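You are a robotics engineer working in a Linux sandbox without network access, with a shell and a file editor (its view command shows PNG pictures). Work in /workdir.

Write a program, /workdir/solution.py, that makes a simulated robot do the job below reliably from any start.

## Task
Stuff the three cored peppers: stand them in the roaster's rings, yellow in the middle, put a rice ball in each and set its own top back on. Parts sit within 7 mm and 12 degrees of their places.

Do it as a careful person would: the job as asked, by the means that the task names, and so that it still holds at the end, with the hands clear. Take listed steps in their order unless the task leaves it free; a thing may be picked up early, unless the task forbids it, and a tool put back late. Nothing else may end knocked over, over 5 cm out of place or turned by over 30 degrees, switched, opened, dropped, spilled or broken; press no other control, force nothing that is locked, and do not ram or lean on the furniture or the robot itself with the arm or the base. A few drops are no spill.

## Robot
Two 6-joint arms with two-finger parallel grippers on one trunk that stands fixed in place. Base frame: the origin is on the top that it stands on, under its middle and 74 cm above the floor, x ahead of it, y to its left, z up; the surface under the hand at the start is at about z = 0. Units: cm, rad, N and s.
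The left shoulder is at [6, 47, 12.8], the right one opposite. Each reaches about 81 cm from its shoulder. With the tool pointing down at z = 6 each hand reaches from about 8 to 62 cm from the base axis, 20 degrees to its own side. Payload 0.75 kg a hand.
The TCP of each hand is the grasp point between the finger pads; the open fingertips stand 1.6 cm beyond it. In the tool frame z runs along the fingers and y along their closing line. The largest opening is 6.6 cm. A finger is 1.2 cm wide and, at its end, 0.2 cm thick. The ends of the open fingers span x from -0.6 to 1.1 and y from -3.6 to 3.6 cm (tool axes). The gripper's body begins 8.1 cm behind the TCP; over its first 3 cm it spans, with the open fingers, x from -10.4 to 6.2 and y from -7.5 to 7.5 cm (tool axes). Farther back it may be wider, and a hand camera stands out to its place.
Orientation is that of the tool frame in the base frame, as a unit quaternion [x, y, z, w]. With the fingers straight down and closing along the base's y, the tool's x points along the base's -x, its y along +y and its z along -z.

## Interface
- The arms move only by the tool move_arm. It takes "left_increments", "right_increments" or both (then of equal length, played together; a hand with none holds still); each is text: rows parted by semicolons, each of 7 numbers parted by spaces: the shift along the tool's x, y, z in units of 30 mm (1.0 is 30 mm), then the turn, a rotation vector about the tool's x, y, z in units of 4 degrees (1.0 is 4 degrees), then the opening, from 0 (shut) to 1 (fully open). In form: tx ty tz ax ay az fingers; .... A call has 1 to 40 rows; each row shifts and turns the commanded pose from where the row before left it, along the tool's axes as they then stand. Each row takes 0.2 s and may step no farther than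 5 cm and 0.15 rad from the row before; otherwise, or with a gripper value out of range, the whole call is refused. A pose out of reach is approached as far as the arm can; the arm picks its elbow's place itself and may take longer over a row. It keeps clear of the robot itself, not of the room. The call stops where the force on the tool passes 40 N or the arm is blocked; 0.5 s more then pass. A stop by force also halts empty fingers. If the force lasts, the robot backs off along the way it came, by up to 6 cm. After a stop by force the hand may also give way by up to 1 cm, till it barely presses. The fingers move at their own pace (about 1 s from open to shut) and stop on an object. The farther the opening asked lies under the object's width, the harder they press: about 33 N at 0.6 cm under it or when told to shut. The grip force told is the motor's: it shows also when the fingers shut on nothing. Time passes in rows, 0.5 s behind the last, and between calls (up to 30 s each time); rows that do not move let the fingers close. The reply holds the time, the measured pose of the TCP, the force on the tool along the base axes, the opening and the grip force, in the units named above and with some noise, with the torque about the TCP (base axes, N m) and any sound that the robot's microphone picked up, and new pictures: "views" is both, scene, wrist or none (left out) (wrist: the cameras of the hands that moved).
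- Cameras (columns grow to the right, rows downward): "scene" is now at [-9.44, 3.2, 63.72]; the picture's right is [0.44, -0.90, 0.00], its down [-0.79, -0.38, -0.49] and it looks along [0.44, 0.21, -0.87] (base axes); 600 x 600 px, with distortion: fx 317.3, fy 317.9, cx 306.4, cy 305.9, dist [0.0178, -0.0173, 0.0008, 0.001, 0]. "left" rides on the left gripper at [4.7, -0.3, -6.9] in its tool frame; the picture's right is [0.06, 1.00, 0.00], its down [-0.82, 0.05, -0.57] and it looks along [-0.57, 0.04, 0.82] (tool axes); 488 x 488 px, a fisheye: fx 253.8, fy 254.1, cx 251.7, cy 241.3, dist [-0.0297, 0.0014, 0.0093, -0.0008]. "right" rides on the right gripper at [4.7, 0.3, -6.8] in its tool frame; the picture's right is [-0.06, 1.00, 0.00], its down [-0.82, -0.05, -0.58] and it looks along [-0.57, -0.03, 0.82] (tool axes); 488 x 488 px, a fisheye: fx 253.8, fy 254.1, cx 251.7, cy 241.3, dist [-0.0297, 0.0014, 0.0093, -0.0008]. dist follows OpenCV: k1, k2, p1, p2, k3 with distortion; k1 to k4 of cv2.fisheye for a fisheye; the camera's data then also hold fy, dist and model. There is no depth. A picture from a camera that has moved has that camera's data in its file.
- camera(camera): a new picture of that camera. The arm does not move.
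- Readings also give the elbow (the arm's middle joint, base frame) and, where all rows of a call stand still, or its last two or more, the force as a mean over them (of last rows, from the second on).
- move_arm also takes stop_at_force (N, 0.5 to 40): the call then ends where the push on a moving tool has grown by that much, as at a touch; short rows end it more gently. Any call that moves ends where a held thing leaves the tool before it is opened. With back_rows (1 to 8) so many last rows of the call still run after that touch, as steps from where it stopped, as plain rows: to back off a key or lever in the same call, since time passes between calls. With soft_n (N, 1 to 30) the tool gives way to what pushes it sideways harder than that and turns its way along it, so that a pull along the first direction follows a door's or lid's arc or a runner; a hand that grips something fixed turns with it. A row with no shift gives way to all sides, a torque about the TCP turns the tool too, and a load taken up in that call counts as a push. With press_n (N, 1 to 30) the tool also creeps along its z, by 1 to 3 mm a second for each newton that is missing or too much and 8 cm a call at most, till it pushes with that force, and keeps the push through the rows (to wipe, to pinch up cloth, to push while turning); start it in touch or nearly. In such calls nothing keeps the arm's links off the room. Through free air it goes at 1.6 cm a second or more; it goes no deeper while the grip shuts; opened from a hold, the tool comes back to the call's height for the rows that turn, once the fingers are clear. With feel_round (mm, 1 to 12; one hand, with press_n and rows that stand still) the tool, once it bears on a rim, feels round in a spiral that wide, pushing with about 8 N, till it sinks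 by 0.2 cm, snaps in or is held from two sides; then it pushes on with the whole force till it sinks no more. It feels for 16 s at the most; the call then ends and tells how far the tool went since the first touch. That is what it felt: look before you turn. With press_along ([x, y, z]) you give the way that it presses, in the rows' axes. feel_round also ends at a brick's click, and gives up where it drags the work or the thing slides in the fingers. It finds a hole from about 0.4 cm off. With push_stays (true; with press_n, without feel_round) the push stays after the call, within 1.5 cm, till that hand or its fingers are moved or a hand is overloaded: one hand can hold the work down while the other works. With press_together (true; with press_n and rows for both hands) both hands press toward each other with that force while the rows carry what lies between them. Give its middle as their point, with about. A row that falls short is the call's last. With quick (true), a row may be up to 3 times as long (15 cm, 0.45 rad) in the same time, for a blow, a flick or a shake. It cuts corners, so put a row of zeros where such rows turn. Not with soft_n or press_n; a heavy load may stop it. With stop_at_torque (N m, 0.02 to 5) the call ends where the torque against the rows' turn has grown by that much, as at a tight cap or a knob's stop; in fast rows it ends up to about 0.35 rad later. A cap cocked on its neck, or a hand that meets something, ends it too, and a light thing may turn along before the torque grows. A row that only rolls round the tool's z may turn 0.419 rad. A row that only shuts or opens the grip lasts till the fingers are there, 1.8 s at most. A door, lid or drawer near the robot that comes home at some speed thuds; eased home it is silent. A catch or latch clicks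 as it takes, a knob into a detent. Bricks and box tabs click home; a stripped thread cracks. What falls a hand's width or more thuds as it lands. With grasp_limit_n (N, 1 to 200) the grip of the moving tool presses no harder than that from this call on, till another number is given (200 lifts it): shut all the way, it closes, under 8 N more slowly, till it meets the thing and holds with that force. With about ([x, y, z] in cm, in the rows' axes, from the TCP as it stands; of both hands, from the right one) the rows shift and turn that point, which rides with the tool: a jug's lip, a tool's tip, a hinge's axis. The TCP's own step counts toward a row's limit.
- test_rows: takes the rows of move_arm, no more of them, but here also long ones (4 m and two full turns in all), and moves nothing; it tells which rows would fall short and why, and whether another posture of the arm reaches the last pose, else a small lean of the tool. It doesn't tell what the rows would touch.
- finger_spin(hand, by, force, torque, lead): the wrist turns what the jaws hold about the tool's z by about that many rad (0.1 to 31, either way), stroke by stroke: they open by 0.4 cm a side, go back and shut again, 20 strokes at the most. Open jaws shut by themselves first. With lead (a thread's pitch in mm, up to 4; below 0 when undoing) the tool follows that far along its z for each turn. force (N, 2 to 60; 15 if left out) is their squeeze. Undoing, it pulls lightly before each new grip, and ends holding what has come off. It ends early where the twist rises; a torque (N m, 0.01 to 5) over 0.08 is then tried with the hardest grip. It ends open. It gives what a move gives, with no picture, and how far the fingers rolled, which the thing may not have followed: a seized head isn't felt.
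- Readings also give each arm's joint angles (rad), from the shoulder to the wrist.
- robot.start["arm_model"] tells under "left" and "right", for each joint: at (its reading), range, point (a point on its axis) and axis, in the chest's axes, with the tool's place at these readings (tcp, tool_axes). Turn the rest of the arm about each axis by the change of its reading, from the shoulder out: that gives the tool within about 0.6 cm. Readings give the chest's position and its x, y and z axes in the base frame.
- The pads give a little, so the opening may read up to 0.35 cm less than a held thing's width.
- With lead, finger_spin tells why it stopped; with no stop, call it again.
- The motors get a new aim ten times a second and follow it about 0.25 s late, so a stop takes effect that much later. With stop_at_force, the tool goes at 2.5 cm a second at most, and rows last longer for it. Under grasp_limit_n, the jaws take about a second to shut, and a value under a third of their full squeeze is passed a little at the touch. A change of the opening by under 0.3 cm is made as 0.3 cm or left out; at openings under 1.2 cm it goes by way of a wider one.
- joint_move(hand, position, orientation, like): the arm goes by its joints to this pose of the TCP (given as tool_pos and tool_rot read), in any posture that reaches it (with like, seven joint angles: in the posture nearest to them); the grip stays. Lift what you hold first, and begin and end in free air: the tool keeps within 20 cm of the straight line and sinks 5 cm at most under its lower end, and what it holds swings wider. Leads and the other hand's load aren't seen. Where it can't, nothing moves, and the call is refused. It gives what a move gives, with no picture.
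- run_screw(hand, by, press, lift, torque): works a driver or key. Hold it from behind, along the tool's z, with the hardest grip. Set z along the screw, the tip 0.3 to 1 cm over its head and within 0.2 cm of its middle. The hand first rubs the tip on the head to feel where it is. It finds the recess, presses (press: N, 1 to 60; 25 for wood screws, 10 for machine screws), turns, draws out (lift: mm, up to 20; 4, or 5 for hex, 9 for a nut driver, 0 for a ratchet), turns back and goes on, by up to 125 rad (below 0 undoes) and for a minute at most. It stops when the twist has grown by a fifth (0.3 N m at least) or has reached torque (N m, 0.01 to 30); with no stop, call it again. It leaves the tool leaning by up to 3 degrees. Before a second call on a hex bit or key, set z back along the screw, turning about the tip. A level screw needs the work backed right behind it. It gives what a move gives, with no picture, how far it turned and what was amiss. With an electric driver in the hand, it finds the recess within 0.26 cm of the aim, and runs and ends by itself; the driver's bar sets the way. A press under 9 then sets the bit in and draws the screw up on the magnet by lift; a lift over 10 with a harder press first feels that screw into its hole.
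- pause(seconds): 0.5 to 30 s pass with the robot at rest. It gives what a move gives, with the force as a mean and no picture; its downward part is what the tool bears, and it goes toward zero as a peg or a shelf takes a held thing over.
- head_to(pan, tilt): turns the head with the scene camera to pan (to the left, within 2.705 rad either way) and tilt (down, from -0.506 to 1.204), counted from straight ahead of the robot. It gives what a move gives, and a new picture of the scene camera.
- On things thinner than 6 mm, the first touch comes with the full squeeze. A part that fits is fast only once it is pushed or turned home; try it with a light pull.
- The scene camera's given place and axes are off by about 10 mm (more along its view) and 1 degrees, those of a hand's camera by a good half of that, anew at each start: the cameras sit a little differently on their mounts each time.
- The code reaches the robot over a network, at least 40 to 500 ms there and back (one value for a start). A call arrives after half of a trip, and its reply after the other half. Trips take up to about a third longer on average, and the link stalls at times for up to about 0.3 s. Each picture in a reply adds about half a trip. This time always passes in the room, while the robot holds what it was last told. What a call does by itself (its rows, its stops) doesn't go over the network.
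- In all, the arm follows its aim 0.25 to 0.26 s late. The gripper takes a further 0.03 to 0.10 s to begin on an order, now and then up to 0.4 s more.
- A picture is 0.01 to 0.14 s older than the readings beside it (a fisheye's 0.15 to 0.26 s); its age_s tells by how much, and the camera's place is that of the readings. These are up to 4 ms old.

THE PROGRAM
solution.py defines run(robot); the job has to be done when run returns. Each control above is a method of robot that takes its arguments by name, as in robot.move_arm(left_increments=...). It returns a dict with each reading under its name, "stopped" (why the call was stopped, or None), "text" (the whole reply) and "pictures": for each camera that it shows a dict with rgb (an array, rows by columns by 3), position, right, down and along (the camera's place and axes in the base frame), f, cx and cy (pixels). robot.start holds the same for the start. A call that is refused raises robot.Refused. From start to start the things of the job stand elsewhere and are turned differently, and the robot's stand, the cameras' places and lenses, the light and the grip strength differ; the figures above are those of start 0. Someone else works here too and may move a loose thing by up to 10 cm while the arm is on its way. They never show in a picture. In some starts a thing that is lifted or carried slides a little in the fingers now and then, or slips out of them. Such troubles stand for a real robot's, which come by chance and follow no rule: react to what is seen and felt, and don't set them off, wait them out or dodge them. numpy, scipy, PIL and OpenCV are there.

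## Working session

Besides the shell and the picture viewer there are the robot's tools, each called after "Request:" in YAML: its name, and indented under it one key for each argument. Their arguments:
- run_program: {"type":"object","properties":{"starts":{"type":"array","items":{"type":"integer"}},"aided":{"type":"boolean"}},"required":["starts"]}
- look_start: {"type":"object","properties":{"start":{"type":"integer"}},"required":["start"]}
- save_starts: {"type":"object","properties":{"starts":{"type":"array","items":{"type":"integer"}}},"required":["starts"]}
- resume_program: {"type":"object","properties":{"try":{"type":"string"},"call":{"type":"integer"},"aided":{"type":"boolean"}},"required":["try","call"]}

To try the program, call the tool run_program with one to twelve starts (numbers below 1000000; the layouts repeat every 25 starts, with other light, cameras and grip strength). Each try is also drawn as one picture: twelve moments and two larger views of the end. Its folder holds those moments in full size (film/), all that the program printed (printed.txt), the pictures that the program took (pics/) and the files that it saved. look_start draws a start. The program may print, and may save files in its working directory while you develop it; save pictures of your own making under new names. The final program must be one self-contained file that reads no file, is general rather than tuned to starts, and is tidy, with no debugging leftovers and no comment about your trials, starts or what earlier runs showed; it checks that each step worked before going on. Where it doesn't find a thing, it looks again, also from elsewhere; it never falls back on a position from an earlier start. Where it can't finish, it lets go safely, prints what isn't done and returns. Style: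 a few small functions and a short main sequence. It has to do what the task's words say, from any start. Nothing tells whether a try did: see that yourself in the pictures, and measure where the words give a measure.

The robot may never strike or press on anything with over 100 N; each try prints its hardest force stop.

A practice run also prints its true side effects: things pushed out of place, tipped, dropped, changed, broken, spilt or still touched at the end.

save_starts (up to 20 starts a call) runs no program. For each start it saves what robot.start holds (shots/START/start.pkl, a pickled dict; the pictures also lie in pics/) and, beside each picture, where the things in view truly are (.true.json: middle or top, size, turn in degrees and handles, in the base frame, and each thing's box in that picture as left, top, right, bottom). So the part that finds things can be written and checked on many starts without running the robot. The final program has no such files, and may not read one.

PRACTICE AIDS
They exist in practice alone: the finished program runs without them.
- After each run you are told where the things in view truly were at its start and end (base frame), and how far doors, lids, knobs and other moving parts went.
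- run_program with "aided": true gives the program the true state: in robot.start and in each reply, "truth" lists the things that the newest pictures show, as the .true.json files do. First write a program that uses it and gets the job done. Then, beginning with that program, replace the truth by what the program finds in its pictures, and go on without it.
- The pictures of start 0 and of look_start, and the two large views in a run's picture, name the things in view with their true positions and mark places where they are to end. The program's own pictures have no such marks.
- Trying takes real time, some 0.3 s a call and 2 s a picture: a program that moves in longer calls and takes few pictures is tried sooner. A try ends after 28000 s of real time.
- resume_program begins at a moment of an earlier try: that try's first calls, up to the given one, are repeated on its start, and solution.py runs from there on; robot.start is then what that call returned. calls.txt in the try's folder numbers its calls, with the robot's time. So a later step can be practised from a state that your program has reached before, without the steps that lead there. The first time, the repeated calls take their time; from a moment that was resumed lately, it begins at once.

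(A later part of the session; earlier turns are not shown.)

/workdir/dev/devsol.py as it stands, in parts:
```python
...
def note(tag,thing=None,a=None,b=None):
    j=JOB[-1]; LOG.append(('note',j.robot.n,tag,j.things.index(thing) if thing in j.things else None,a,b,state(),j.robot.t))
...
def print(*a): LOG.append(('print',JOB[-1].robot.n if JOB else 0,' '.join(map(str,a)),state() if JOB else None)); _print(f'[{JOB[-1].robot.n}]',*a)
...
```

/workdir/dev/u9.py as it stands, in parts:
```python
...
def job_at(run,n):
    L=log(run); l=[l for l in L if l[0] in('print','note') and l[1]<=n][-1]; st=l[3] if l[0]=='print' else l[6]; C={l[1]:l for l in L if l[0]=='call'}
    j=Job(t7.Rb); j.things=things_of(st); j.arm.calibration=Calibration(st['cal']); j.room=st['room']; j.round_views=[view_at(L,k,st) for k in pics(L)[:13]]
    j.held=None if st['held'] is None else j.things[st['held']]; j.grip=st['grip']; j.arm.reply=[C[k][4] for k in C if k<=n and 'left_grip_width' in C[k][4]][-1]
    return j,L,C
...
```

```bash
cd /workdir/dev/src; cat g_job.py
```

```text
# ---------------------------------------------------------------- knowing the table

# Tool poses (x, y, z, then yaw, pitch and lean in degrees) that show the arm's work area from many sides.
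ROUND = [shift(x, y, z) @ turn(Z, yaw * DEG) @ turn(Y, pitch * DEG) @ turn(X, lean * DEG) @ DOWN
         for x, y, z, yaw, pitch, lean in (
             (41, 31, 20, -90, 30, 0), (27, 46, 18, -120, 20, -20), (27, 52, 19, -75, 30, -10),
             (41, 51, 20, -90, 20, 20), (47, 46, 17, 10, -10, 0), (49, 45, 20, 150, 20, 0),
             (25, 14, 15, 105, 40, 0), (38, 5, 17, 90, 30, 10), (22, 4, 20, -15, 20, -30),
             (12, 17, 21, -75, 10, 10), (12, 20, 18, 150, 40, -30), (29, 8, 19, -180, 20, -10))]
NEARBY = {'pepper': [0.5, 0.5, 0.1, 0.03, 0.03, 0.3], 'top': [0.5, 0.5, 0.1, 0.03, 0.03, 0.3],
          'ball': [0.5, 0.5, 0.04, 0.001, 0.001, 0.001], 'roaster': [1, 1, 0.03, 0.003, 0.003, 0.2]}
IN_HAND = {'pepper': [0.3, 0.15, 0.3, 0.08, 0.15, 0.1], 'top': [0.12, 0.08, 0.12, 0.08, 0.1, 0.15],
           'ball': [0.2, 0.2, 0.1, 0.001, 0.001, 0.001]}


def squared(grip):
    """A held pepper's pose in the tool frame, once the pads have turned its sides square to them."""
    axis = grip[:3, 2]
    pose = shift(*PAD) @ twist(np.r_[0, 0, 0, np.cross(axis, axis * [1, 0, 1])]) @ shift(*-PAD) @ grip
    return shift(y=-pose[1, 3]) @ pose


class Table:
    """What is known about the things on the table, and the looking that keeps it true."""

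    def __init__(self, robot):
        self.robot, self.arm = robot, Arm(robot)
        self.things, self.room, self.round_views = [], [], []
        self.tint, self.scene_tint, self.scene_nudge = None, None, np.zeros(6)
        self.held, self.grip = None, None

    def get(self, kind, colour=None):
        return next((t for t in self.things if t.kind == kind and colour in (None, t.colour)), None)

    def cover_of(self, pepper):
        """The top that lies on this pepper, if any."""
        mouth = moved(pepper.pose, np.array([[0, 0, PEPPER_HEIGHT + 0.7]]))
        return next((t for t in self.things if t.kind == 'top' and t is not self.held and norm(t.middle - mouth) < 2.5), None)

    def space(self, opening=None, ignoring=None):
        """The arm's surroundings, for the present opening and load unless told otherwise."""
        low = [s for t in self.things if t not in (self.held, ignoring) for s in t.solids]
        load = None
        if self.held and self.held is not ignoring:
            spheres = LOAD_SPHERES[self.held.kind]
            load = np.c_[moved(self.grip, spheres[:, :3]), spheres[:, 3]]
        return Space(self.arm.calibration, self.room + [HEAD_POLE], low, opening or self.arm.width, load)

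    def look(self):
        picture = self.arm.picture()
        if self.held:
            self.held.pose = self.arm.tool @ self.grip
        return View(picture, self.tint, self.arm.joints, self.arm.width, self.arm.calibration)

    def overview(self):
        picture = self.robot.camera(camera='scene')['pictures']['scene']
        if self.scene_tint is None:
            self.scene_tint = table_colour([picture])
        view = View(picture, self.scene_tint, self.arm.joints, self.arm.width, self.arm.calibration)
        view.nudge = self.scene_nudge
        view.place(self.arm.calibration)
        return view

    def look_from(self, tool):
        self.arm.travel(tool, self.space())
        view = self.look()
        if self.held:
            view.cover(moved(self.held.pose, SURFACE[self.held.kind]), 25)
        return view

    def look_at(self, spot, count, used=(), away=16):
        """These views, and so many more of a spot from other sides."""
        views = list(used)
        for _ in range(count):
            views.append(self.look_from(viewpoint(self.space(), self.arm.joints, spot, views, self.held, away)))
        return views

    def get_bearings(self):
        """Make a round of pictures, calibrate on them, and find the room and the things."""
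        shots = []
        for tool in ROUND:
            self.arm.travel(tool, self.space())
            shots.append((self.arm.picture(), self.arm.joints, self.arm.width))
        self.tint = table_colour([picture for picture, _, _ in shots])
        views = [View(picture, self.tint, joints, width, self.arm.calibration) for picture, joints, width in shots]
        views.append(self.overview())
        roaster = sight_roaster(views)
        calibration = calibrate(self.arm.calibration, views, [roaster], (4, 4, 3, 2, 1, 0.5))
        room = find_room(views)
        calibration = calibrate(calibration, views, search_all(views, [roaster], room, slack=4), (2, 1.2, 0.6, 0.3))
        things = search_all(views, [roaster], room)
        calibration = calibrate(calibration, views, things, (0.4, 0.2, 0.15))
        if len(things) < 6 or min(agreement(views, things), agreement(views[:-1], [roaster])) < 0.5:
            raise Trouble('the pictures of the round do not agree')
        self.arm.calibration, self.scene_nudge = calibration, views[-1].nudge
        self.things, self.room, self.round_views = things, find_room(views), views
        self.clear_up_doubts(views)

    def survey(self, spot):
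        """Look over the table again: round the spot where something went amiss, and if need be everywhere."""
        views = self.look_at(spot, 3, away=26) + [self.overview()]
        if not self.recheck(views) or lacking(self.things):
            self.round_views = [self.look_from(tool) for tool in ROUND] + [self.overview()]
            views = views + self.round_views
            if not self.recheck(views):
                raise Trouble('the roaster is not found')
        self.clear_up_doubts(views)

    def recheck(self, views):
        """Keep what these views confirm or cannot show, and search them for the rest; false without the roaster."""
        roaster = self.get('roaster')
        if not self.confirm(roaster, views) and not self.follow_roaster(views):
            return False
        for thing in sorted(self.things, key=lambda t: t.kind != 'top'):
            if thing not in (roaster, self.held) and not self.confirm(thing, views):
                if not (thing.kind == 'pepper' and self.cover_of(thing)):
                    self.things.remove(thing)
        self.things = search_all(views, self.things, self.room)
        return True

    def follow_roaster(self, views):
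        """Find the roaster at a new place, taking along what stands in it."""
        roaster = self.get('roaster')
        pose = sight_roaster(views, self.room).pose
        change = min(pose @ QUARTERS[::2] @ inv(roaster.pose), key=lambda c: abs(yaw_of(c)))
        load = [Thing(t.kind, t.colour, t.pose) for t in self.things if t is not self.held and t.over(roaster)]
        copy = Thing('roaster', 'blue', change @ roaster.pose)
        for thing in load:
            thing.pose = change @ thing.pose
        if fit(copy, [v for v in views if v.on_hand], load[1:], RESTING, (3, 2, 1, 0.5, 0.25, 0.15)) < 0.35:
            return False
        change = copy.pose @ inv(roaster.pose)
        for thing in [t for t in self.things if t is not self.held and t.over(roaster)]:
            thing.pose = change @ thing.pose
        return True

    def confirm(self, thing, views):
        """Refit a thing where it is believed to be; false if the views show that it is not there."""
        others = [s for t in self.things if t is not thing and t.kind != 'roaster' for s in t.solids]
        near = [view for view in views if view.on_hand and norm(view.eye - thing.middle) < 40]
        near = best_views(near, thing.middle, self.room + others * (thing.kind == 'ball'), 6)
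        if sum(m.expected for m in matches(near, thing, self.things, 0.2)) < (80 if thing.kind == 'roaster' else 24):
            return True
        before = thing.pose
        for looseness in (0.08, 1):
            share = fit(thing, near, self.things, looseness * np.array(NEARBY[thing.kind]))
            note('confirm', thing, before, share)
            if share > 0.42:
                return True
            thing.pose = before
        return False

    def clear_up_doubts(self, views):
        """Take a closer look at what was seen poorly, and at anything that might be a missing thing."""
        looked = []
        for _ in range(3):
            for thing in self.things:
                close = [v for v in best_views(views, thing.middle, self.room) if norm(v.eye - thing.middle) < 32]
                thing.well_seen |= (thing.kind == 'roaster' or len(close) >= (3 if tilt_of(thing.pose) > 0.5 else 2)
                                    or any(norm(spot - thing.middle) < 4 for spot in looked))
            spots = [t.middle for t in self.things if not t.well_seen]
            for colour in sorted({colour for _, colour in lacking(self.things)}):
                hints = unexplained(votes(views, [colour], SEARCH_HEIGHTS, self.room)[colour], colour, self.things)
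                spots += [hint for hint in hints if all(norm(hint - spot) > 4 for spot in spots + looked)][:1]
            if not spots:
                return
            for spot in spots:
                views = views + self.look_at(spot, 3)
            looked += spots
            self.things = search_all(views, [t for t in self.things if t.well_seen], self.room)

    def track(self, thing, views):
        """Measure a thing afresh from close by."""
        before = thing.pose
        share = fit(thing, views, self.things, NEARBY[thing.kind], (1.0, 0.5, 0.25, 0.15))
        note('track', thing, before, share)
        if share < 0.42 or norm((thing.pose - before)[:3, 3]) > 1.5:
            thing.pose = before
            raise Trouble(f'the {thing.name} is not where it was')

    def check_hold(self):
        """Look how the held thing lies in the fingers now, and that the roaster has stayed put; gives the view."""
        view, thing = self.look(), self.held
        if not self.holds():
            raise Trouble(f'the {thing.name} is not held')
        best_share, best_pose = 0.3, thing.pose
        for grip, looseness in ((self.grip, 1), (squared(self.grip), 1), (self.grip, 2.5))[:3 if thing.kind == 'pepper' else 1]:
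            before = thing.pose = self.arm.tool @ grip
            share = fit(thing, [view], self.things, looseness * np.array(IN_HAND[thing.kind]),
                        (looseness, 0.6 * looseness, 0.3, 0.2, 0.15), pivot=inv(grip) @ shift(*PAD))
            note('hold', thing, before, share)
            if share > best_share:
                best_share, best_pose = share, thing.pose
            if share > 0.66:
                break
        thing.pose, self.grip = best_pose, inv(self.arm.tool) @ best_pose
        for match in matches([view], self.get('roaster'), self.things, 0.4):
            note('witness', match.thing, match.expected, match.agreeing(3) / match.expected)
            if match.expected > 40 and match.agreeing(3) < 0.2 * match.expected:
                raise Trouble('the roaster is not where it was')
        return view

    def holds(self):
        low, high = GRIP_WIDTH[self.held.kind]
        return low < self.arm.width < high


# ---------------------------------------------------------------- doing the job

AIMED_AT, GOOD_ENOUGH, ALLOWED = (0.36, 7 * DEG), (0.56, 10 * DEG), (0.7, 12 * DEG)


def misfit(thing, place):
    """How far a thing's middle is from a place's axis, how far above it, and by what angle it is off."""
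    pose = inv(place) @ thing.pose
    middle = pose @ [0, 0, MIDDLE[thing.kind], 1]
    turned = (yaw_of(pose) + np.pi / 4) % (np.pi / 2) - np.pi / 4
    return np.hypot(*middle[:2]), pose[2, 3], np.hypot(tilt_of(pose), turned)


def mouth_of(pepper):
    return shift(*(pepper.pose @ [0, 0, PEPPER_HEIGHT, 1])[:3]) @ turn(Z, yaw_of(pepper.pose))


class Job(Table):
    """Where the things belong, and the steps that bring them there."""

    def __init__(self, robot):
        super().__init__(robot)
        self.spurned = []

    def rings(self, colour):
        """Places in the roaster that are right for this pepper and not taken by another."""
        places = self.get('roaster').pose @ shift(RING_SPACING * np.array([0] if colour == 'yellow' else [-1, 1]), z=PAN_FLOOR)
        others = [t for t in self.things if t.kind == 'pepper' and t.colour != colour and t is not self.held]
        return np.array([p for p in places if all(misfit(t, p)[0] > 2 for t in others)] or places)

    def in_place(self, thing, tolerance):
        pepper = thing and self.get('pepper', thing.colour)
        if not pepper or thing is self.held:
            return False
        places = self.rings(thing.colour) if thing is pepper else [mouth_of(pepper)]
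        return any(aside < tolerance[0] and abs(above) < 0.6 and turned < tolerance[1]
                   for aside, above, turned in (misfit(thing, place) for place in places))

    def support(self, thing):
        """What a thing goes into or onto; None while that is not ready for it."""
        if thing.kind == 'pepper':
            return self.get('roaster')
        peppers = [t for t in self.things if t.kind == 'pepper' and t.accepted]
        if thing.kind == 'top':
            return next((t for t in peppers if t.colour == thing.colour and t.filled), None)
        return next((t for t in peppers if not t.filled), None)

    def next_thing(self):
        """What has to be moved next, or None when all is in place."""
        for thing in self.things:
            thing.accepted = self.in_place(thing, GOOD_ENOUGH if thing.accepted or thing.tries > 2 else AIMED_AT)
        for kind in ('pepper', 'ball', 'top'):
            due = [t for t in self.things if t.kind == kind and not t.accepted]
            covers = [self.cover_of(t) for t in self.things if t.kind == 'pepper' and not (t.accepted and t.filled)]
            due = [t for t in due if self.support(t)]
            if any(covers):
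                return next(filter(None, covers))
            if due:
                return min(due, key=lambda t: (t.tries // 3, not t.over(self.get('roaster')), tilt_of(t.pose) < 45 * DEG))
            if kind in dict(lacking(self.things)):
                raise Trouble(f'a {kind} is not found')
        return None

    def goals(self, thing):
        """The poses in which a thing may be let go at its place, and how much each is disliked."""
        if thing.kind == 'pepper':
            return (self.rings(thing.colour)[:, None] @ QUARTERS).reshape(-1, 4, 4), 0
        if thing.kind == 'top':
            return mouth_of(self.support(thing)) @ QUARTERS, 0
        height, around = grid((0.75, 1.1, 1.5), np.arange(12) * np.pi / 6)
        return mouth_of(self.support(thing)) @ shift(z=height) @ turn(Z, around), 2 * (height - 0.75)

    def rests(self, thing):
        """Poses on a bare part of the table in which a thing can be set down, to be taken anew."""
        spots = bare_spots(self.round_views, self.space(ignoring=thing).solids)
        around = turn(Z, np.arange(12) * np.pi / 6)
        poses = [spot @ around @ shift(z=BALL_RADIUS * (thing.kind == 'ball')) for spot in spots]
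        dislike = [np.zeros(12 * len(spots))]
        for spot in spots if thing.kind == 'pepper' and tilt_of(thing.pose) > 45 * DEG else []:
            x, y = SHOULDER[:2] - spot[:2, 3]
            for askew in np.arange(-40, 60, 20) * DEG:
                lying = spot @ turn(Z, np.arctan2(y, x) + askew) @ shift(z=2.55) @ turn(Y, 81 * DEG) @ shift(z=-3)
                poses.append(lying @ QUARTERS)
                dislike.append(np.full(4, 1.5 + 2 * askew ** 2))
        return np.concatenate(poses), np.concatenate(dislike)

    def options(self, thing, support):
        """All poses in which a thing may be let go, first those at its place, and how much each is disliked."""
        goals, dislike = self.goals(thing) if support else (np.zeros((0, 4, 4)), 0)
        rests, rest_dislike = self.rests(thing)
        return np.r_[goals, rests], np.r_[np.zeros(len(goals)) + dislike, rest_dislike + 4.5], len(goals)

    def plan(self, thing):
        """The grasp with which to take a thing: to its place if that can be done, else to a rest."""
        goals, dislike, _ = self.options(thing, self.support(thing))
        grasps = transfers(self.space(APPROACH_OPENING[thing.kind], thing), thing, goals, dislike, self.spurned)
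        for grasp in itertools.islice(grasps, 60):
            tool = thing.pose @ grasp
            inward = shift(*0.3 * (SHOULDER[:2] - tool[:2, 3]) / norm(SHOULDER[:2] - tool[:2, 3]))
            if self.arm.reaches([tool @ shift(z=-BACK_OFF), tool, inward @ tool, shift(z=LIFT) @ tool], self.space()):
                note('plan', thing, grasp, 0)
                return grasp
        raise Trouble(f'no way to take the {thing.name}')

    def pick(self, thing):
        thing.tries += 1
        arm, grasp = self.arm, self.plan(thing)
        arm.set_opening(APPROACH_OPENING[thing.kind])
        arm.travel(thing.pose @ grasp @ shift(z=-BACK_OFF), self.space())
        self.track(thing, [self.look()])
        self.spurned.append(thing.pose @ grasp)
        arm.settle(thing.pose @ grasp @ shift(z=-BACK_OFF + 1), 2)
        arm.slide(thing.pose @ grasp)
        arm.settle(thing.pose @ grasp)
        self.track(thing, [self.look()])
        arm.settle(thing.pose @ grasp, 2)
        if norm(step_between(arm.tool, thing.pose @ grasp)[:3]) > 0.45:
            raise Trouble(f'the hand does not get to the {thing.name}')
        arm.set_opening(0, grasp_limit_n=GRIP_FORCE[thing.kind])
        self.held, self.grip = thing, inv(arm.tool) @ thing.pose
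        arm.slide(shift(z=LIFT) @ arm.tool)
        self.check_hold()
        self.spurned.pop()

    def choose(self, support):
        """Where to let the held thing go: gives a function for that pose, and the thing that it depends on."""
        thing = self.held
        goals, dislike, at_place = self.options(thing, support)
        tools = goals @ inv(self.grip)
        cost = effort(self.space(min(self.arm.width + 0.8, FULL_OPENING), thing), tools) + dislike
        cost += 0.1 * abs(self.arm.calibration.joints(tools) - self.arm.joints).sum(1)
        best = np.argmin(cost)
        if not np.isfinite(cost[best]):
            raise Trouble(f'nowhere to set the {thing.name} down')
        return (lambda: self.goals(thing)[0][best], support) if best < at_place else (lambda: goals[best], None)

    def put(self, aside=False):
        arm, thing = self.arm, self.held
        goal, support = self.choose(None if aside else self.support(thing))
        if support:
            self.go_to_sight(goal())
            self.track(support, [self.check_hold()])
        arm.travel(shift(z=LIFT * (1 if thing.kind == 'pepper' else 0.5)) @ goal() @ inv(self.grip), self.space(), 1.5)
        self.check_hold()
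        arm.slide(shift(z=0.7) @ goal() @ inv(self.grip))
        arm.settle(shift(z=0.7) @ goal() @ inv(self.grip))
        self.check_hold()
        arm.settle(shift(z=0.08) @ goal() @ inv(self.grip), 2)
        thing.pose = arm.tool @ self.grip
        note('put', thing, goal(), step_between(thing.pose, goal()))
        arm.set_opening(arm.width + (0.7 if thing.kind == 'ball' else 1.4))
        thing.pose, self.held = goal(), None
        if support and thing.kind == 'ball':
            self.things.remove(thing)
        arm.slide(arm.tool @ shift(z=-BACK_OFF))
        arm.set_opening(FULL_OPENING)
        self.inspect(thing, support)

    def go_to_sight(self, goal):
        """Bring the held thing near its goal, so that the camera sees the goal past it."""
        tool = goal @ inv(self.grip)
        tool[:3, 3] = goal[:3, 3] + [0, 0, RING_HEIGHT * (self.held.kind == 'pepper')]
        aside, ahead = grid((5.2, 3, 0), (9, 11, 14))
        tools, space = tool @ shift(-aside, 0, -ahead), self.space()
        free = space.clearance(self.arm.calibration.joints(tools))
        self.arm.travel(tools[np.argmax(np.minimum(free, 1.0))], space, 2.0)

    def inspect(self, thing, support):
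        """See how a thing that was just let go has come to rest."""
        views = self.look_at(thing.middle, 1 + (thing.kind == 'top'), [self.look()])
        if support and thing.kind == 'ball':
            look_into(support, views, self.things)
            if not support.filled:
                raise Trouble('the rice ball is not in the pepper')
        else:
            self.track(thing, views)

    def back_off(self):
        """After a mishap: find out whether the thing is still held, and get the hand up and clear."""
        arm = self.arm
        arm.send([arm.command] * 6)
        if self.held and not self.holds():
            self.things.remove(self.held)
            self.held = None
        if not self.held:
            arm.set_opening(max(arm.width + 0.8, 2))
        if self.space().height(arm.tool) < CRUISING_HEIGHT:
            ways = np.stack([shift(z=LIFT) @ arm.tool, arm.tool @ shift(z=-BACK_OFF)][::1 if self.held else -1])
            arm.slide(ways[np.argmax(np.minimum(self.space().clearance(arm.calibration.joints(ways)), 0.3))])
        if not self.held:
            arm.set_opening(FULL_OPENING)

    def final_check(self):
        """Look at the filled roaster from three sides; true if everything still sits right."""
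        if not self.recheck(self.look_at(self.get('roaster').middle + [0, 0, 5], 3, away=20)):
            raise Trouble('the roaster is not where it was')
        return self.next_thing() is None

    def undone(self):
        peppers = [self.get('pepper', colour) for colour in COLOURS]
        return [f'{colour} pepper: {what}' for colour, pepper in zip(COLOURS, peppers) for what, done in (
            ('not in its ring', self.in_place(pepper, ALLOWED)),
            ('no rice ball', pepper and pepper.filled),
            ('top not on', self.in_place(self.get('top', colour), ALLOWED))) if not done]


def work(job):
    """Move one thing after another, looking over the table again after any mishap."""
    mishaps, upset = 0, False
    for _ in range(36):
        try:
            if upset:
                spot = np.r_[job.arm.tool[:2, 3], 2]
                job.back_off()
                if job.things:
                    job.survey(spot)
            if not job.things:
                job.get_bearings()
            upset = False
            if not job.held:
                thing = job.next_thing()
                if thing is None:
                    if job.final_check():
                        return
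                    continue
                job.pick(thing)
            job.put()
        except (Trouble, job.robot.Refused) as trouble:
            print(f'Looking again: {trouble}')
            mishaps, upset = mishaps + 1, True
            if mishaps > 4:
                return


def leave(job):
    """Set down whatever is still held, and take the hand away from the things."""
    for step in (job.back_off, lambda: job.held and job.put(aside=True), lambda: job.arm.travel(ROUND[0], job.space())):
        try:
            step()
        except (Trouble, job.robot.Refused) as trouble:
            print(f'While leaving: {trouble}')


def run(robot):
    robot.joint_move(hand='right', position=[32, -42, 25], orientation=[0, 1, 0, 0])
    job = Job(robot)
    work(job)
    leave(job)
    print('Not done: ' + '; '.join(job.undone()) if job.undone() else 'Done.')
```

```bash
cd /workdir/dev; cat ed.py lib.py rd.py vt.py u9.py t7.py u8.py; ls ../runs; nproc; free -g | head -2; du -sh ../runs; df -h /workdir | tail -1
```

```text
def sub(f,a,b,count=1):
    p='/workdir/dev/src/'+f+'.py'; s=open(p).read(); assert s.count(a)>=1,('missing',a[:60]); assert count==0 or s.count(a)==count,('many',a[:60]); open(p,'w').write(s.replace(a,b))
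def fn(f,name,new):
    """replace a def (function or method) by new text"""
    import re
    p='/workdir/dev/src/'+f+'.py'; L=open(p).read().split('\n'); idx=[i for i,l in enumerate(L) if re.match(r'\s*def '+name+r'\(',l)]; assert len(idx)==1,(name,idx)
    i=idx[0]; ind=len(L[i])-len(L[i].lstrip()); j=i+1
    while j<len(L) and (not L[j].strip() or len(L[j])-len(L[j].lstrip())>ind): j+=1
    while not L[j-1].strip(): j-=1
    if not new:
        while j<len(L) and not L[j].strip(): j+=1
    L[i:j]=new.strip('\n').split('\n') if new else []; open(p,'w').write('\n'.join(L))
import pickle,glob,time,sys
for f in sorted(glob.glob('/workdir/dev/src/[a-z]_*.py')): exec(compile(open(f).read(),f,'exec'))
np.set_printoptions(precision=2,suppress=True,linewidth=200)
SURVEYS=sorted(glob.glob('/workdir/runs/00[89]_start*'),key=lambda s:int(s.split('start')[1]))
def jo(r): return np.delete(r['left_joint angles'],2)
def load(d):
    L=pickle.load(open(d+'/log.pkl','rb')); H=[l[1] for l in L if l[0]=='hand']; S=L[-1][1]; c=Calibration()
    tb=table_colour([h['pictures']['left'] for h in H]); V=[View(h['pictures']['left'],tb,jo(h),h['left_grip_width'],c) for h in H]
    p=S['pictures']['scene']; V.append(View(p,table_colour([p]),jo(H[-1]),6.6,c))
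    T={}
    for l in L:
        for t in l[1].get('truth',[]): T[t['name'],tuple(t['centre'])]=t
    return V,list(T.values())
def truething(t):
    n=t['name']; P=shift(*t['centre'][:2],t['foot_top_z'][0])@turn(Z,t['yaw']*DEG)
    if n=='pepper roaster': return Thing('roaster','blue',P)
    if n.startswith('cored'): return Thing('pepper',n.split()[1],P)
    if n.endswith('pepper top'): return Thing('top',n.split()[0],P)
    if n=='rice ball': return Thing('ball','rice',shift(*t['centre']))
def draw(v,things,k=1.5,reach=.15):
    im=v.picture['rgb'][...,::-1].astype(np.float32)*1.3; im[...,0]+=50*(v.free<.5); im=cv2.resize(im.clip(0,255).astype(np.uint8),None,fx=k,fy=k,interpolation=cv2.INTER_CUBIC)
    for t in things:
        if (v.inverse@t.pose)[2,3]>1:
          for _,p,_ in outlines(v,t):
            for q in v.pixels(moved(t.pose,p)): cv2.circle(im,tuple(((q+.5)*k).clip(-99,9999).astype(int)),1,(255,255,255),-1)
        for m in matches([v],t,things,reach):
            for q in m.found: cv2.circle(im,tuple(((q+.5)*k).astype(int)),1,(255,0,255),-1)
    return im
def gauge(A,B):
    a,b=A[:,:2]-A[:,:2].mean(0),B[:,:2]-B[:,:2].mean(0); th=np.arctan2((a[:,0]*b[:,1]-a[:,1]*b[:,0]).sum(),(a*b).sum())
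    return shift(*B[:,:2].mean(0))@turn(Z,th)@shift(*-A[:,:2].mean(0))
def solved(s):
    d=[x for x in SURVEYS if x.endswith(f'start{s}')][0]; V,T=load(d); cv,S,N=pickle.load(open('/workdir/dev/cal.pkl','rb'))[d]; c=Calibration(cv)
    for v,n in zip(V,N): v.nudge=n; v.place(c)
    return V,T,c,[Thing(*x) for x in S]
def crop(v,t,S,size=200):
    q=v.pixels(t.middle[None])[0]; k=size/(7.5 if t.kind!='ball' else 5.5)/(v.picture['f']/norm(v.eye-t.middle)); A=np.array([[k,0,size/2-k*q[0]],[0,k,size/2-k*q[1]]])
    im=cv2.warpAffine(cv2.convertScaleAbs(v.picture['rgb'][...,::-1],alpha=1.4),A,(size,size),flags=cv2.INTER_CUBIC)
    for _,p,_ in outlines(v,t):
        for q in v.pixels(moved(t.pose,p)): cv2.circle(im,tuple((A@[*q,1]).round().clip(-99,999).astype(int)),1,(255,255,255),-1)
    for m in matches([v],t,S,.15):
        for q in m.found: cv2.circle(im,tuple((A@[*q,1]).round().astype(int)),1,(255,0,255),-1)
    return im
def note(*a): pass
from lib import *
def log(run):
    d=glob.glob(f'/workdir/runs/*{run}*')[-1] if not run.startswith('/') else run
    return pickle.load(open(d+'/log.pkl','rb'))
def things_of(st): return [Thing(*x) for x in st['things']]
def view_at(L,n,st):
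    """view of call n with the state's calibration"""
    C={l[1]:l for l in L if l[0]=='call'}; r=C[n][4]; c=Calibration(st['cal'])
    if 'left' in r['pictures']: return View(r['pictures']['left'],st['table'],jo(r),r['left_grip_width'],c)
    k=n
    while 'left_joint angles' not in C[k][4]: k-=1
    v=View(r['pictures']['scene'],st['scene_table'],jo(C[k][4]),6.6,c); v.nudge=st['scene_nudge']; v.place(c); return v
def pics(L): return [l[1] for l in L if l[0]=='call' and l[4].get('pictures')]
if __name__=='__main__':
    L=log(sys.argv[1]); lo=int(sys.argv[2]) if len(sys.argv)>2 else 0; hi=int(sys.argv[3]) if len(sys.argv)>3 else 1e9; line=''; costs=[0][:0]
    for l in L:
        if not lo<=l[1]<=hi: continue
        if l[0]=='print': line+=f'\n[{l[1]}] {l[2]}'
        if l[0]=='call' and l[4].get('stopped'): line+=f'\n[{l[1]}] STOP {l[4]["stopped"]}'
        if l[0]!='note': continue
        _,n,tag,i,a,b,st,t=l; S=things_of(st); th=S[i] if i is not None else None
        if tag=='cost': costs.append(a)
        if tag=='plan': line+=f'\n[{n}] t={t:.0f} {th.name} cost {costs[-1]:.1f}#{len(costs)} tilt {180-tilt_of(th.pose@a)/DEG:.0f}:'; costs=[]
        if tag=='into': line+=f' in{np.round(a,1)}'
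        if tag=='witness' and b<.5: line+=f' W{n}({a},{b:.2f})'
        if tag in('track','hold','confirm') and th:
            s=step_between(a,th.pose); line+=f' {tag[0]}{n}{"" if tag=="hold" else th.kind[0]}({norm(th.middle-Thing(th.kind,th.colour,a).middle)*10:.1f}/{norm(s[3:])/DEG:.0f} {b:.2f})'
        if tag=='put': line+=f' PUT{n}{(b[:3]*10).round(1)}/{norm(b[3:])/DEG:.1f}'
    print(line)
from rd import *
L=log(sys.argv[1]); C={l[1]:l for l in L if l[0]=='call'}; lo=int(sys.argv[2]) if len(sys.argv)>2 else 0; hi=int(sys.argv[3]) if len(sys.argv)>3 else 1e9
def true_of(n,th):
    name={'pepper':f'cored {th.colour} pepper','top':f'{th.colour} pepper top','ball':'rice ball','roaster':'pepper roaster'}[th.kind]
    c=(th.pose@[0,0,{'pepper':2.75,'top':1.95,'ball':.25,'roaster':1.6}[th.kind],1])[:3]
    T=[t for t in C[n][4].get('truth',[]) if t['name']==name]
    return c,min(T,key=lambda t:norm(c-t['centre'])) if T else None
out=''
for l in L:
    if l[0]=='note' and lo<=l[1]<=hi:
        _,n,tag,i,a,b,st,t=l; th=things_of(st)[i]
        if tag=='plan': out+=f'\n{th.name}:'; continue
        c,T=true_of(n,th)
        if T: out+=f' {tag[0]}{n}{th.kind[0] if tag=="track" else ""}'+str(((c-T['centre'])*10).round().astype(int)).replace(' ',',').replace(',,',',').replace('[,','[')+(f'{tilt_of(th.pose)/DEG:.0f}/{T.get("tilt")}' if th.kind in('pepper','top') else '')
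print(out)
from rd import *
import t7
def job_at(run,n):
    L=log(run); l=[l for l in L if l[0] in('print','note') and l[1]<=n][-1]; st=l[3] if l[0]=='print' else l[6]; C={l[1]:l for l in L if l[0]=='call'}
    j=Job(t7.Rb); j.things=things_of(st); j.arm.calibration=Calibration(st['cal']); j.room=st['room']; j.round_views=[view_at(L,k,st) for k in pics(L)[:13]]
    j.held=None if st['held'] is None else j.things[st['held']]; j.grip=st['grip']; j.arm.reply=[C[k][4] for k in C if k<=n and 'left_grip_width' in C[k][4]][-1]
    return j,L,C
if __name__=='__main__':
    j,L,C=job_at('014_start16',110); t=j.get('pepper','green'); print(t.pose[:3],-j.room[0][10,3],[ (l[1],round(l[4],1)) for l in L if l[0]=='note' and l[2]=='cost' and 100<l[1]<=110])
    print([ [C[k][4][x] for x in C[k][4] if 'short' in x or 'reach' in x] for k in C if C[k][2]=='test_rows' and 100<k<=110])
    j,L,C=job_at('014_start19',45); print(j.grip,[s[:2,3] for s in bare_spots(j.round_views,j.space(ignoring=j.held).solids)]); print(inv([l for l in L if l[2]=='plan'][0][4]))
import lib
from lib import *
class Rb:
    start={'left_joint angles':[.4,-.27,0,1.8,0,1.6,.4],'left_grip_width':6.6}
    def test_rows(**a): return {}
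def note(tag,t,g,c=0):
    if tag=='cost': print(f' {t.colour[0]}{t.kind[0]}:{g:.1f}',end='')
    else: print(f'/{180-tilt_of(t.pose@g)/DEG:.0f}'+(f'L{np.arcsin(g[2,1])/DEG:.0f}' if t.kind=='pepper' and abs(g[2,1])>.01 else ''),end='')
lib.note=note
def simulate(j,kinds=('pepper','top')):
    c=j.arm.calibration
    for k in range(14):
        t=j.next_thing()
        if t is None: break
        j.arm.reply=Rb.start
        try: g=j.plan(t)
        except Trouble as e: print(' FAIL',e,t.middle,end=''); t.pose=j.goals(t)[0][0]; continue
        j.held=t; j.grip=inv(g) if t.kind!='pepper' else squared(inv(g)); q=c.joints(shift(z=LIFT)@t.pose@g); j.arm.reply={'left_joint angles':np.insert(q,2,0),'left_grip_width':{'pepper':5.1,'top':1.2,'ball':3.1}[t.kind]}
        goal,sup=j.choose(j.support(t)); G=goal(); print(f'>{180-tilt_of(G@inv(j.grip))/DEG:.0f}'+('' if sup else f'(rest {G[:2,3]} {tilt_of(G)/DEG:.0f})'),end='')
        try: j.space().route(q,c.joints(shift(z=LIFT)@G@inv(j.grip)))
        except Trouble: print('NOROUTE',end='')
        t.pose=G; j.held=None
        if t.kind=='ball' and sup: sup.filled=True; j.things.remove(t)
def job_of(s):
    V,T,c,S=solved(s); j=Job(Rb); j.arm.calibration=c; j.things=S; j.room=find_room(V); j.round_views=V
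    if s==16: j.get('pepper','green').pose=shift(8,62,0)
    return j
if __name__=='__main__':
  for s in map(int,sys.argv[1:] or [d.split('start')[1] for d in SURVEYS]):
    j=job_of(s); print(s,end=''); t0=time.time(); simulate(j); print(f' {time.time()-t0:.0f}s')
from t7 import *
import json
print(np.array(pickle.load(open('/workdir/shots/0/start.pkl','rb'))['arm_model']['left']['range']).T)
for s,col in((16,'green'),(1,'yellow'),(3,'green')):
    j=job_of(s); t=j.get('pepper',col); print(s,'walls',-j.room[0][10,3],t.middle,t.pose[:3,2])
    if s==16: t.pose=truething([x for x in solved(16)[1] if x['name']=='cored green pepper'][0]).pose; print(t.pose[:3,3],yaw_of(t.pose)/DEG)
    h,a,p,l,d=grid((3.3,4.0,4.6),np.arange(0,360,7.5)*DEG,np.arange(-130,131,10)*DEG,np.arange(-24,25,8)*DEG,(0,.5))
    T=t.pose@shift(z=h)@turn(Z,a)@turn(Y,p)@turn(X,l)@DOWN@shift(*-PAD)@shift(z=-d); c=j.arm.calibration; sp=j.space(6.6,t); q=c.joints(T)
    ok=within_limits(q)&(sp.height(T)>.1); T,q,h,a,p,l,d=[x[ok] for x in(T,q,h,a,p,l,d)]
    H=hand_spheres(6.6); u,f,_=c.links(q); Hk=H.copy(); Hk[7:9,3]-=.7; Hk[13:16,3]-=.7
    G=np.stack([gap_of(H,T,j.room),gap_of(H,T,OWN_BASE),gap_of(Hk,tool_pose(q),KEEP_OUT),gap_of(Hk,inv(u)@T,[UPPER_ARM_BOX]),gap_of(H,T,sp.solids[4:-2]),np.minimum(gap_of(FOREARM_SPHERES,f,j.room),gap_of(UPPER_ARM_SPHERES,u,j.room)),sp.height(T)+.2],1)
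    for k in np.argsort(-G.min(1))[:5]: print(f' h{h[k]} d{d[k]} a{a[k]/DEG:.0f} p{p[k]/DEG:.0f} l{l[k]/DEG:.0f}',G[k].round(1),q[k].round(1))
003_start1
004_start0
005_start0
006_start0
007_start0
007_start7
008_start1
008_start20
009_start12
009_start14
009_start16
009_start17
009_start19
009_start24
009_start3
009_start5
009_start6
010_start12
011_start0
011_start1
011_start20
011_start5
012_start1
013_start12
014_start1
014_start16
014_start19
014_start6
2
               total        used        free      shared  buff/cache   available
Mem:               3           0           3           0           0           3
1.3G	../runs
/dev/vda        252G  2.8G   79G   4% /
```

```bash
cd /workdir/dev; cat > build.py <<'E'
import glob,re,sys
src='\n\n'.join(open(f).read().strip('\n')+'\n' for f in sorted(glob.glob('/workdir/dev/src/[a-z]_*.py')))
if 'final' in sys.argv:
    src='\n'.join(l for l in src.split('\n') if not re.match(r'\s*note\(',l))
    assert 'note(' not in src
else:
    w=open('/workdir/dev/devsol.py').read().split('\n'); src+='\n\n'+'\n'.join([w[0]]+w[2:])
open('/workdir/solution.py','w').write(src); compile(src,'s','exec'); print(len(src.split('\n')),'lines')
E
sed -i "s/_,n,tag,i,a,b,st,t=l; th=things_of(st)\[i\]/_,n,tag,i,a,b,st,t=l\n        if i is None or tag in('cost','into','witness'): continue\n        th=things_of(st)[i]/" vt.py
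cat > w1.py <<'E'
from u9 import *
j,L,C=job_at('014_start16',110); t=j.get('pepper','green'); print(t.pose[:3],-j.room[0][10,3]); print(j.arm.calibration.values)
for k in C:
    if C[k][2]=='test_rows' and 100<k<=110: print(k,{x:y for x,y in C[k][4].items()})
print([x for x in C[3][4].get('truth',[]) if 'green pepper' in x['name']], C[3][4].keys())
E
python w1.py
```

```text
[[ 0.92 -0.38  0.    8.16]
 [ 0.38  0.92  0.   61.91]
 [-0.   -0.    1.   -0.44]] 69.2
[-0.   -0.   -0.01  0.03  0.   -0.02  0.    0.   -0.01  0.   -0.13 -0.01  0.    0.26 -0.02 -0.   -0.01  0.    0.  ]
107 {'stopped': None, 'left hand would fall short': "row 16, 17 (row 16: the arm would meet the robot's body; short by 1.7 cm and 0.0 rad; another posture of the arm reaches the last pose)", 'truth': [{'name': 'pepper roaster', 'centre': [15.6, 19.6, 1.6], 'size': [27.5, 10.8, 3.3], 'yaw': 16.0, 'tilt': 0, 'foot_top_z': [0.0, 3.3]}, {'name': 'cored red pepper', 'centre': [23.6, 21.8, 3.2], 'size': [5.4, 5.4, 5.5], 'yaw': -73.0, 'tilt': 0, 'foot_top_z': [0.4, 5.9]}, {'name': 'rice ball', 'centre': [20.5, -0.5, 2.3], 'size': [3.4, 3.4, 3.6], 'yaw': -80.0, 'tilt': 0, 'foot_top_z': [0.5, 4.1]}, {'name': 'red pepper top', 'centre': [16.3, 56.9, 2.5], 'size': [5.3, 5.3, 3.9], 'yaw': 74.0, 'tilt': 12, 'foot_top_z': [-0.1, 5.1]}, {'name': 'cored yellow pepper', 'centre': [15.6, 19.9, 3.2], 'size': [5.4, 5.5, 5.5], 'yaw': 107.0, 'tilt': 0, 'foot_top_z': [0.4, 5.9]}, {'name': 'rice ball', 'centre': [27.2, 1.7, 2.3], 'size': [3.4, 3.4, 3.6], 'yaw': -10.0, 'tilt': 0, 'foot_top_z': [0.5, 4.1]}, {'name': 'yellow pepper top', 'centre': [22.2, 44.4, 3.0], 'size': [5.3, 5.3, 3.9], 'yaw': 129.0, 'tilt': 0, 'foot_top_z': [1.0, 4.9]}, {'name': 'cored green pepper', 'centre': [7.9, 62.2, 2.8], 'size': [5.4, 5.4, 5.5], 'yaw':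 -156.0, 'tilt': 0, 'foot_top_z': [0.0, 5.5]}, {'name': 'rice ball', 'centre': [34.3, 2.0, 2.3], 'size': [3.4, 3.4, 3.6], 'yaw': 60.0, 'tilt': 0, 'foot_top_z': [0.5, 4.1]}, {'name': 'green pepper top', 'centre': [41.0, 54.7, 3.0], 'size': [5.3, 5.3, 3.9], 'yaw': 86.0, 'tilt': 0, 'foot_top_z': [1.0, 4.9]}, {'name': 'oblong plate', 'centre': [27.3, 1.2, 0.6], 'size': [9.5, 23.5, 1.1], 'yaw': -80.0, 'tilt': 0, 'foot_top_z': [0.0, 1.1]}, {'name': 'freezer caddy', 'centre': [30.8, -42.1, 1.1], 'size': [22.6, 11.2, 2.2], 'yaw': -90.0, 'tilt': 0, 'foot_top_z': [0.0, 2.2]}, {'name': 'orange pepper wedge', 'centre': [32.3, -23.6, 2.3], 'size': [3.4, 1.5, 2.7], 'yaw': 70.0, 'tilt': 0, 'foot_top_z': [1.0, 3.7]}, {'name': 'green pepper wedge', 'centre': [24.8, -23.4, 2.3], 'size': [3.4, 1.5, 2.6], 'yaw': -75.0, 'tilt': 0, 'foot_top_z': [1.0, 3.7]}, {'name': 'mixed pepper tub', 'centre': [38.3, -60.6, 2.7], 'size': [9.8, 9.8, 5.4], 'yaw': -90.0, 'tilt': 0, 'foot_top_z': [0.0, 5.4]}, {'name': 'green pepper tub', 'centre': [24.8, -60.6, 2.7], 'size': [9.8, 9.8, 5.4], 'yaw': -90.0, 'tilt': 0, 'foot_top_z': [0.0, 5.4]}], 'pictures': {}}
108 {'stopped': None, 'left hand would fall short': "row 16 (row 16: the arm would meet the robot's body; short by 0.4 cm and 0.0 rad; another posture of the arm reaches the last pose)", 'truth': [{'name': 'pepper roaster', 'centre': [15.6, 19.6, 1.6], 'size': [27.5, 10.8, 3.3], 'yaw': 16.0, 'tilt': 0, 'foot_top_z': [0.0, 3.3]}, {'name': 'cored red pepper', 'centre': [23.6, 21.8, 3.2], 'size': [5.4, 5.4, 5.5], 'yaw': -73.0, 'tilt': 0, 'foot_top_z': [0.4, 5.9]}, {'name': 'rice ball', 'centre': [20.5, -0.5, 2.3], 'size': [3.4, 3.4, 3.6], 'yaw': -80.0, 'tilt': 0, 'foot_top_z': [0.5, 4.1]}, {'name': 'red pepper top', 'centre': [16.3, 56.9, 2.5], 'size': [5.3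, 5.3, 3.9], 'yaw': 74.0, 'tilt': 12, 'foot_top_z': [-0.1, 5.1]}, {'name': 'cored yellow pepper', 'centre': [15.6, 19.9, 3.2], 'size': [5.4, 5.5, 5.5], 'yaw': 107.0, 'tilt': 0, 'foot_top_z': [0.4, 5.9]}, {'name': 'rice ball', 'centre': [27.2, 1.7, 2.3], 'size': [3.4, 3.4, 3.6], 'yaw': -10.0, 'tilt': 0, 'foot_top_z': [0.5, 4.1]}, {'name': 'yellow pepper top', 'centre': [22.2, 44.4, 3.0], 'size': [5.3, 5.3, 3.9], 'yaw': 129.0, 'tilt': 0, 'foot_top_z': [1.0, 4.9]}, {'name': 'cored green pepper', 'centre': [7.9, 62.2, 2.8], 'size': [5.4, 5.4, 5.5], 'yaw': -156.0, 'tilt': 0, 'foot_top_z': [0.0, 5.5]}, {'name': 'rice ball', 'centre': [34.3, 2.0, 2.3], 'size': [3.4, 3.4, 3.6], 'yaw': 60.0, 'tilt': 0, 'foot_top_z': [0.5, 4.1]}, {'name': 'green pepper top', 'centre': [41.0, 54.7, 3.0], 'size': [5.3, 5.3, 3.9], 'yaw': 86.0, 'tilt': 0, 'foot_top_z': [1.0, 4.9]}, {'name': 'oblong plate', 'centre': [27.3, 1.2, 0.6], 'size': [9.5, 23.5, 1.1], 'yaw': -80.0, 'tilt': 0, 'foot_top_z': [0.0, 1.1]}, {'name': 'freezer caddy', 'centre': [30.8, -42.1, 1.1], 'size': [22.6, 11.2, 2.2], 'yaw': -90.0, 'tilt': 0, 'foot_top_z': [0.0, 2.2]}, {'name': 'orange pepper wedge', 'centre': [32.3, -23.6, 2.3], 'size': [3.4, 1.5, 2.7], 'yaw': 70.0, 'tilt': 0, 'foot_top_z': [1.0, 3.7]}, {'name': 'green pepper wedge', 'centre': [24.8, -23.4, 2.3], 'size': [3.4, 1.5, 2.6], 'yaw': -75.0, 'tilt': 0, 'foot_top_z': [1.0, 3.7]}, {'name': 'mixed pepper tub', 'centre': [38.3, -60.6, 2.7], 'size': [9.8, 9.8, 5.4], 'yaw': -90.0, 'tilt': 0, 'foot_top_z': [0.0, 5.4]}, {'name': 'green pepper tub', 'centre': [24.8, -60.6, 2.7], 'size': [9.8, 9.8, 5.4], 'yaw': -90.0, 'tilt': 0, 'foot_top_z': [0.0, 5.4]}], 'pictures': {}}
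109 {'stopped': None, 'left hand would fall short': "row 16, 17 (row 16: the arm would meet the robot's body; short by 0.8 cm and 0.0 rad; another posture of the arm reaches the last pose)", 'truth': [{'name': 'pepper roaster', 'centre': [15.6, 19.6, 1.6], 'size': [27.5, 10.8, 3.3], 'yaw': 16.0, 'tilt': 0, 'foot_top_z': [0.0, 3.3]}, {'name': 'cored red pepper', 'centre': [23.6, 21.8, 3.2], 'size': [5.4, 5.4, 5.5], 'yaw': -73.0, 'tilt': 0, 'foot_top_z': [0.4, 5.9]}, {'name': 'rice ball', 'centre': [20.5, -0.5, 2.3], 'size': [3.4, 3.4, 3.6], 'yaw': -80.0, 'tilt': 0, 'foot_top_z': [0.5, 4.1]}, {'name': 'red pepper top', 'centre': [16.3, 56.9, 2.5], 'size': [5.3, 5.3, 3.9], 'yaw': 74.0, 'tilt': 12, 'foot_top_z': [-0.1, 5.1]}, {'name': 'cored yellow pepper', 'centre': [15.6, 19.9, 3.2], 'size': [5.4, 5.5, 5.5], 'yaw': 107.0, 'tilt': 0, 'foot_top_z': [0.4, 5.9]}, {'name': 'rice ball', 'centre': [27.2, 1.7, 2.3], 'size': [3.4, 3.4, 3.6], 'yaw': -10.0, 'tilt': 0, 'foot_top_z': [0.5, 4.1]}, {'name': 'yellow pepper top', 'centre': [22.2, 44.4, 3.0], 'size': [5.3, 5.3, 3.9], 'yaw': 129.0, 'tilt': 0, 'foot_top_z': [1.0, 4.9]}, {'name': 'cored green pepper', 'centre': [7.9, 62.2, 2.8], 'size': [5.4, 5.4, 5.5], 'yaw': -156.0, 'tilt': 0, 'foot_top_z': [0.0, 5.5]}, {'name': 'rice ball', 'centre': [34.3, 2.0, 2.3], 'size': [3.4, 3.4, 3.6], 'yaw': 60.0, 'tilt': 0, 'foot_top_z': [0.5, 4.1]}, {'name': 'green pepper top', 'centre': [41.0, 54.7, 3.0], 'size': [5.3, 5.3, 3.9], 'yaw': 86.0, 'tilt': 0, 'foot_top_z': [1.0, 4.9]}, {'name': 'oblong plate', 'centre': [27.3, 1.2, 0.6], 'size': [9.5, 23.5, 1.1], 'yaw': -80.0, 'tilt': 0, 'foot_top_z': [0.0, 1.1]}, {'name': 'freezer caddy', 'centre': [30.8, -42.1, 1.1], 'size': [22.6, 11.2, 2.2], 'yaw': -90.0, 'tilt': 0, 'foot_top_z': [0.0, 2.2]}, {'name':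 'orange pepper wedge', 'centre': [32.3, -23.6, 2.3], 'size': [3.4, 1.5, 2.7], 'yaw': 70.0, 'tilt': 0, 'foot_top_z': [1.0, 3.7]}, {'name': 'green pepper wedge', 'centre': [24.8, -23.4, 2.3], 'size': [3.4, 1.5, 2.6], 'yaw': -75.0, 'tilt': 0, 'foot_top_z': [1.0, 3.7]}, {'name': 'mixed pepper tub', 'centre': [38.3, -60.6, 2.7], 'size': [9.8, 9.8, 5.4], 'yaw': -90.0, 'tilt': 0, 'foot_top_z': [0.0, 5.4]}, {'name': 'green pepper tub', 'centre': [24.8, -60.6, 2.7], 'size': [9.8, 9.8, 5.4], 'yaw': -90.0, 'tilt': 0, 'foot_top_z': [0.0, 5.4]}], 'pictures': {}}
110 {'stopped': None, 'left hand would fall short': "row 16 (row 16: the arm would meet the robot's body; short by 1.2 cm and 0.0 rad; another posture of the arm reaches the last pose)", 'truth': [{'name': 'pepper roaster', 'centre': [15.6, 19.6, 1.6], 'size': [27.5, 10.8, 3.3], 'yaw': 16.0, 'tilt': 0, 'foot_top_z': [0.0, 3.3]}, {'name': 'cored red pepper', 'centre': [23.6, 21.8, 3.2], 'size': [5.4, 5.4, 5.5], 'yaw': -73.0, 'tilt': 0, 'foot_top_z': [0.4, 5.9]}, {'name': 'rice ball', 'centre': [20.5, -0.5, 2.3], 'size': [3.4, 3.4, 3.6], 'yaw': -80.0, 'tilt': 0, 'foot_top_z': [0.5, 4.1]}, {'name': 'red pepper top', 'centre': [16.3, 56.9, 2.5], 'size': [5.3, 5.3, 3.9], 'yaw': 74.0, 'tilt': 12, 'foot_top_z': [-0.1, 5.1]}, {'name': 'cored yellow pepper', 'centre': [15.6, 19.9, 3.2], 'size': [5.4, 5.5, 5.5], 'yaw': 107.0, 'tilt': 0, 'foot_top_z': [0.4, 5.9]}, {'name': 'rice ball', 'centre': [27.2, 1.7, 2.3], 'size': [3.4, 3.4, 3.6], 'yaw': -10.0, 'tilt': 0, 'foot_top_z': [0.5, 4.1]}, {'name': 'yellow pepper top', 'centre': [22.2, 44.4, 3.0], 'size': [5.3, 5.3, 3.9], 'yaw': 129.0, 'tilt': 0, 'foot_top_z': [1.0, 4.9]}, {'name': 'cored green pepper', 'centre': [7.9, 62.2, 2.8], 'size': [5.4, 5.4, 5.5], 'yaw': -156.0, 'tilt': 0, 'foot_top_z':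 [0.0, 5.5]}, {'name': 'rice ball', 'centre': [34.3, 2.0, 2.3], 'size': [3.4, 3.4, 3.6], 'yaw': 60.0, 'tilt': 0, 'foot_top_z': [0.5, 4.1]}, {'name': 'green pepper top', 'centre': [41.0, 54.7, 3.0], 'size': [5.3, 5.3, 3.9], 'yaw': 86.0, 'tilt': 0, 'foot_top_z': [1.0, 4.9]}, {'name': 'oblong plate', 'centre': [27.3, 1.2, 0.6], 'size': [9.5, 23.5, 1.1], 'yaw': -80.0, 'tilt': 0, 'foot_top_z': [0.0, 1.1]}, {'name': 'freezer caddy', 'centre': [30.8, -42.1, 1.1], 'size': [22.6, 11.2, 2.2], 'yaw': -90.0, 'tilt': 0, 'foot_top_z': [0.0, 2.2]}, {'name': 'orange pepper wedge', 'centre': [32.3, -23.6, 2.3], 'size': [3.4, 1.5, 2.7], 'yaw': 70.0, 'tilt': 0, 'foot_top_z': [1.0, 3.7]}, {'name': 'green pepper wedge', 'centre': [24.8, -23.4, 2.3], 'size': [3.4, 1.5, 2.6], 'yaw': -75.0, 'tilt': 0, 'foot_top_z': [1.0, 3.7]}, {'name': 'mixed pepper tub', 'centre': [38.3, -60.6, 2.7], 'size': [9.8, 9.8, 5.4], 'yaw': -90.0, 'tilt': 0, 'foot_top_z': [0.0, 5.4]}, {'name': 'green pepper tub', 'centre': [24.8, -60.6, 2.7], 'size': [9.8, 9.8, 5.4], 'yaw': -90.0, 'tilt': 0, 'foot_top_z': [0.0, 5.4]}], 'pictures': {}}
[{'name': 'cored green pepper', 'centre': [7.9, 62.2, 2.8], 'size': [5.4, 5.4, 5.5], 'yaw': -156.0, 'tilt': 0, 'foot_top_z': [0.0, 5.5]}, {'name': 'green pepper top', 'centre': [41.0, 54.7, 3.0], 'size': [5.3, 5.3, 3.9], 'yaw': 86.0, 'tilt': 0, 'foot_top_z': [1.0, 4.9]}, {'name': 'green pepper wedge', 'centre': [24.8, -23.4, 2.3], 'size': [3.4, 1.5, 2.6], 'yaw': -75.0, 'tilt': 0, 'foot_top_z': [1.0, 3.7]}] dict_keys(['stopped', 'time', 'left_tool_pos', 'left_tool_rot', 'left_ft_force', 'left_wrist_torque', 'left_grip_width', 'left_gripper_force', 'left_joint angles', 'left_elbow', 'right_tool_pos', 'right_tool_rot', 'right_ft_force', 'right_wrist_torque', 'right_grip_width', 'right_gripper_force',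 'right_joint angles', 'right_elbow', "left joints allow a turn about the tool's z of", 'chest position', 'chest axes', 'head pan, tilt', 'truth', 'pictures'])
```

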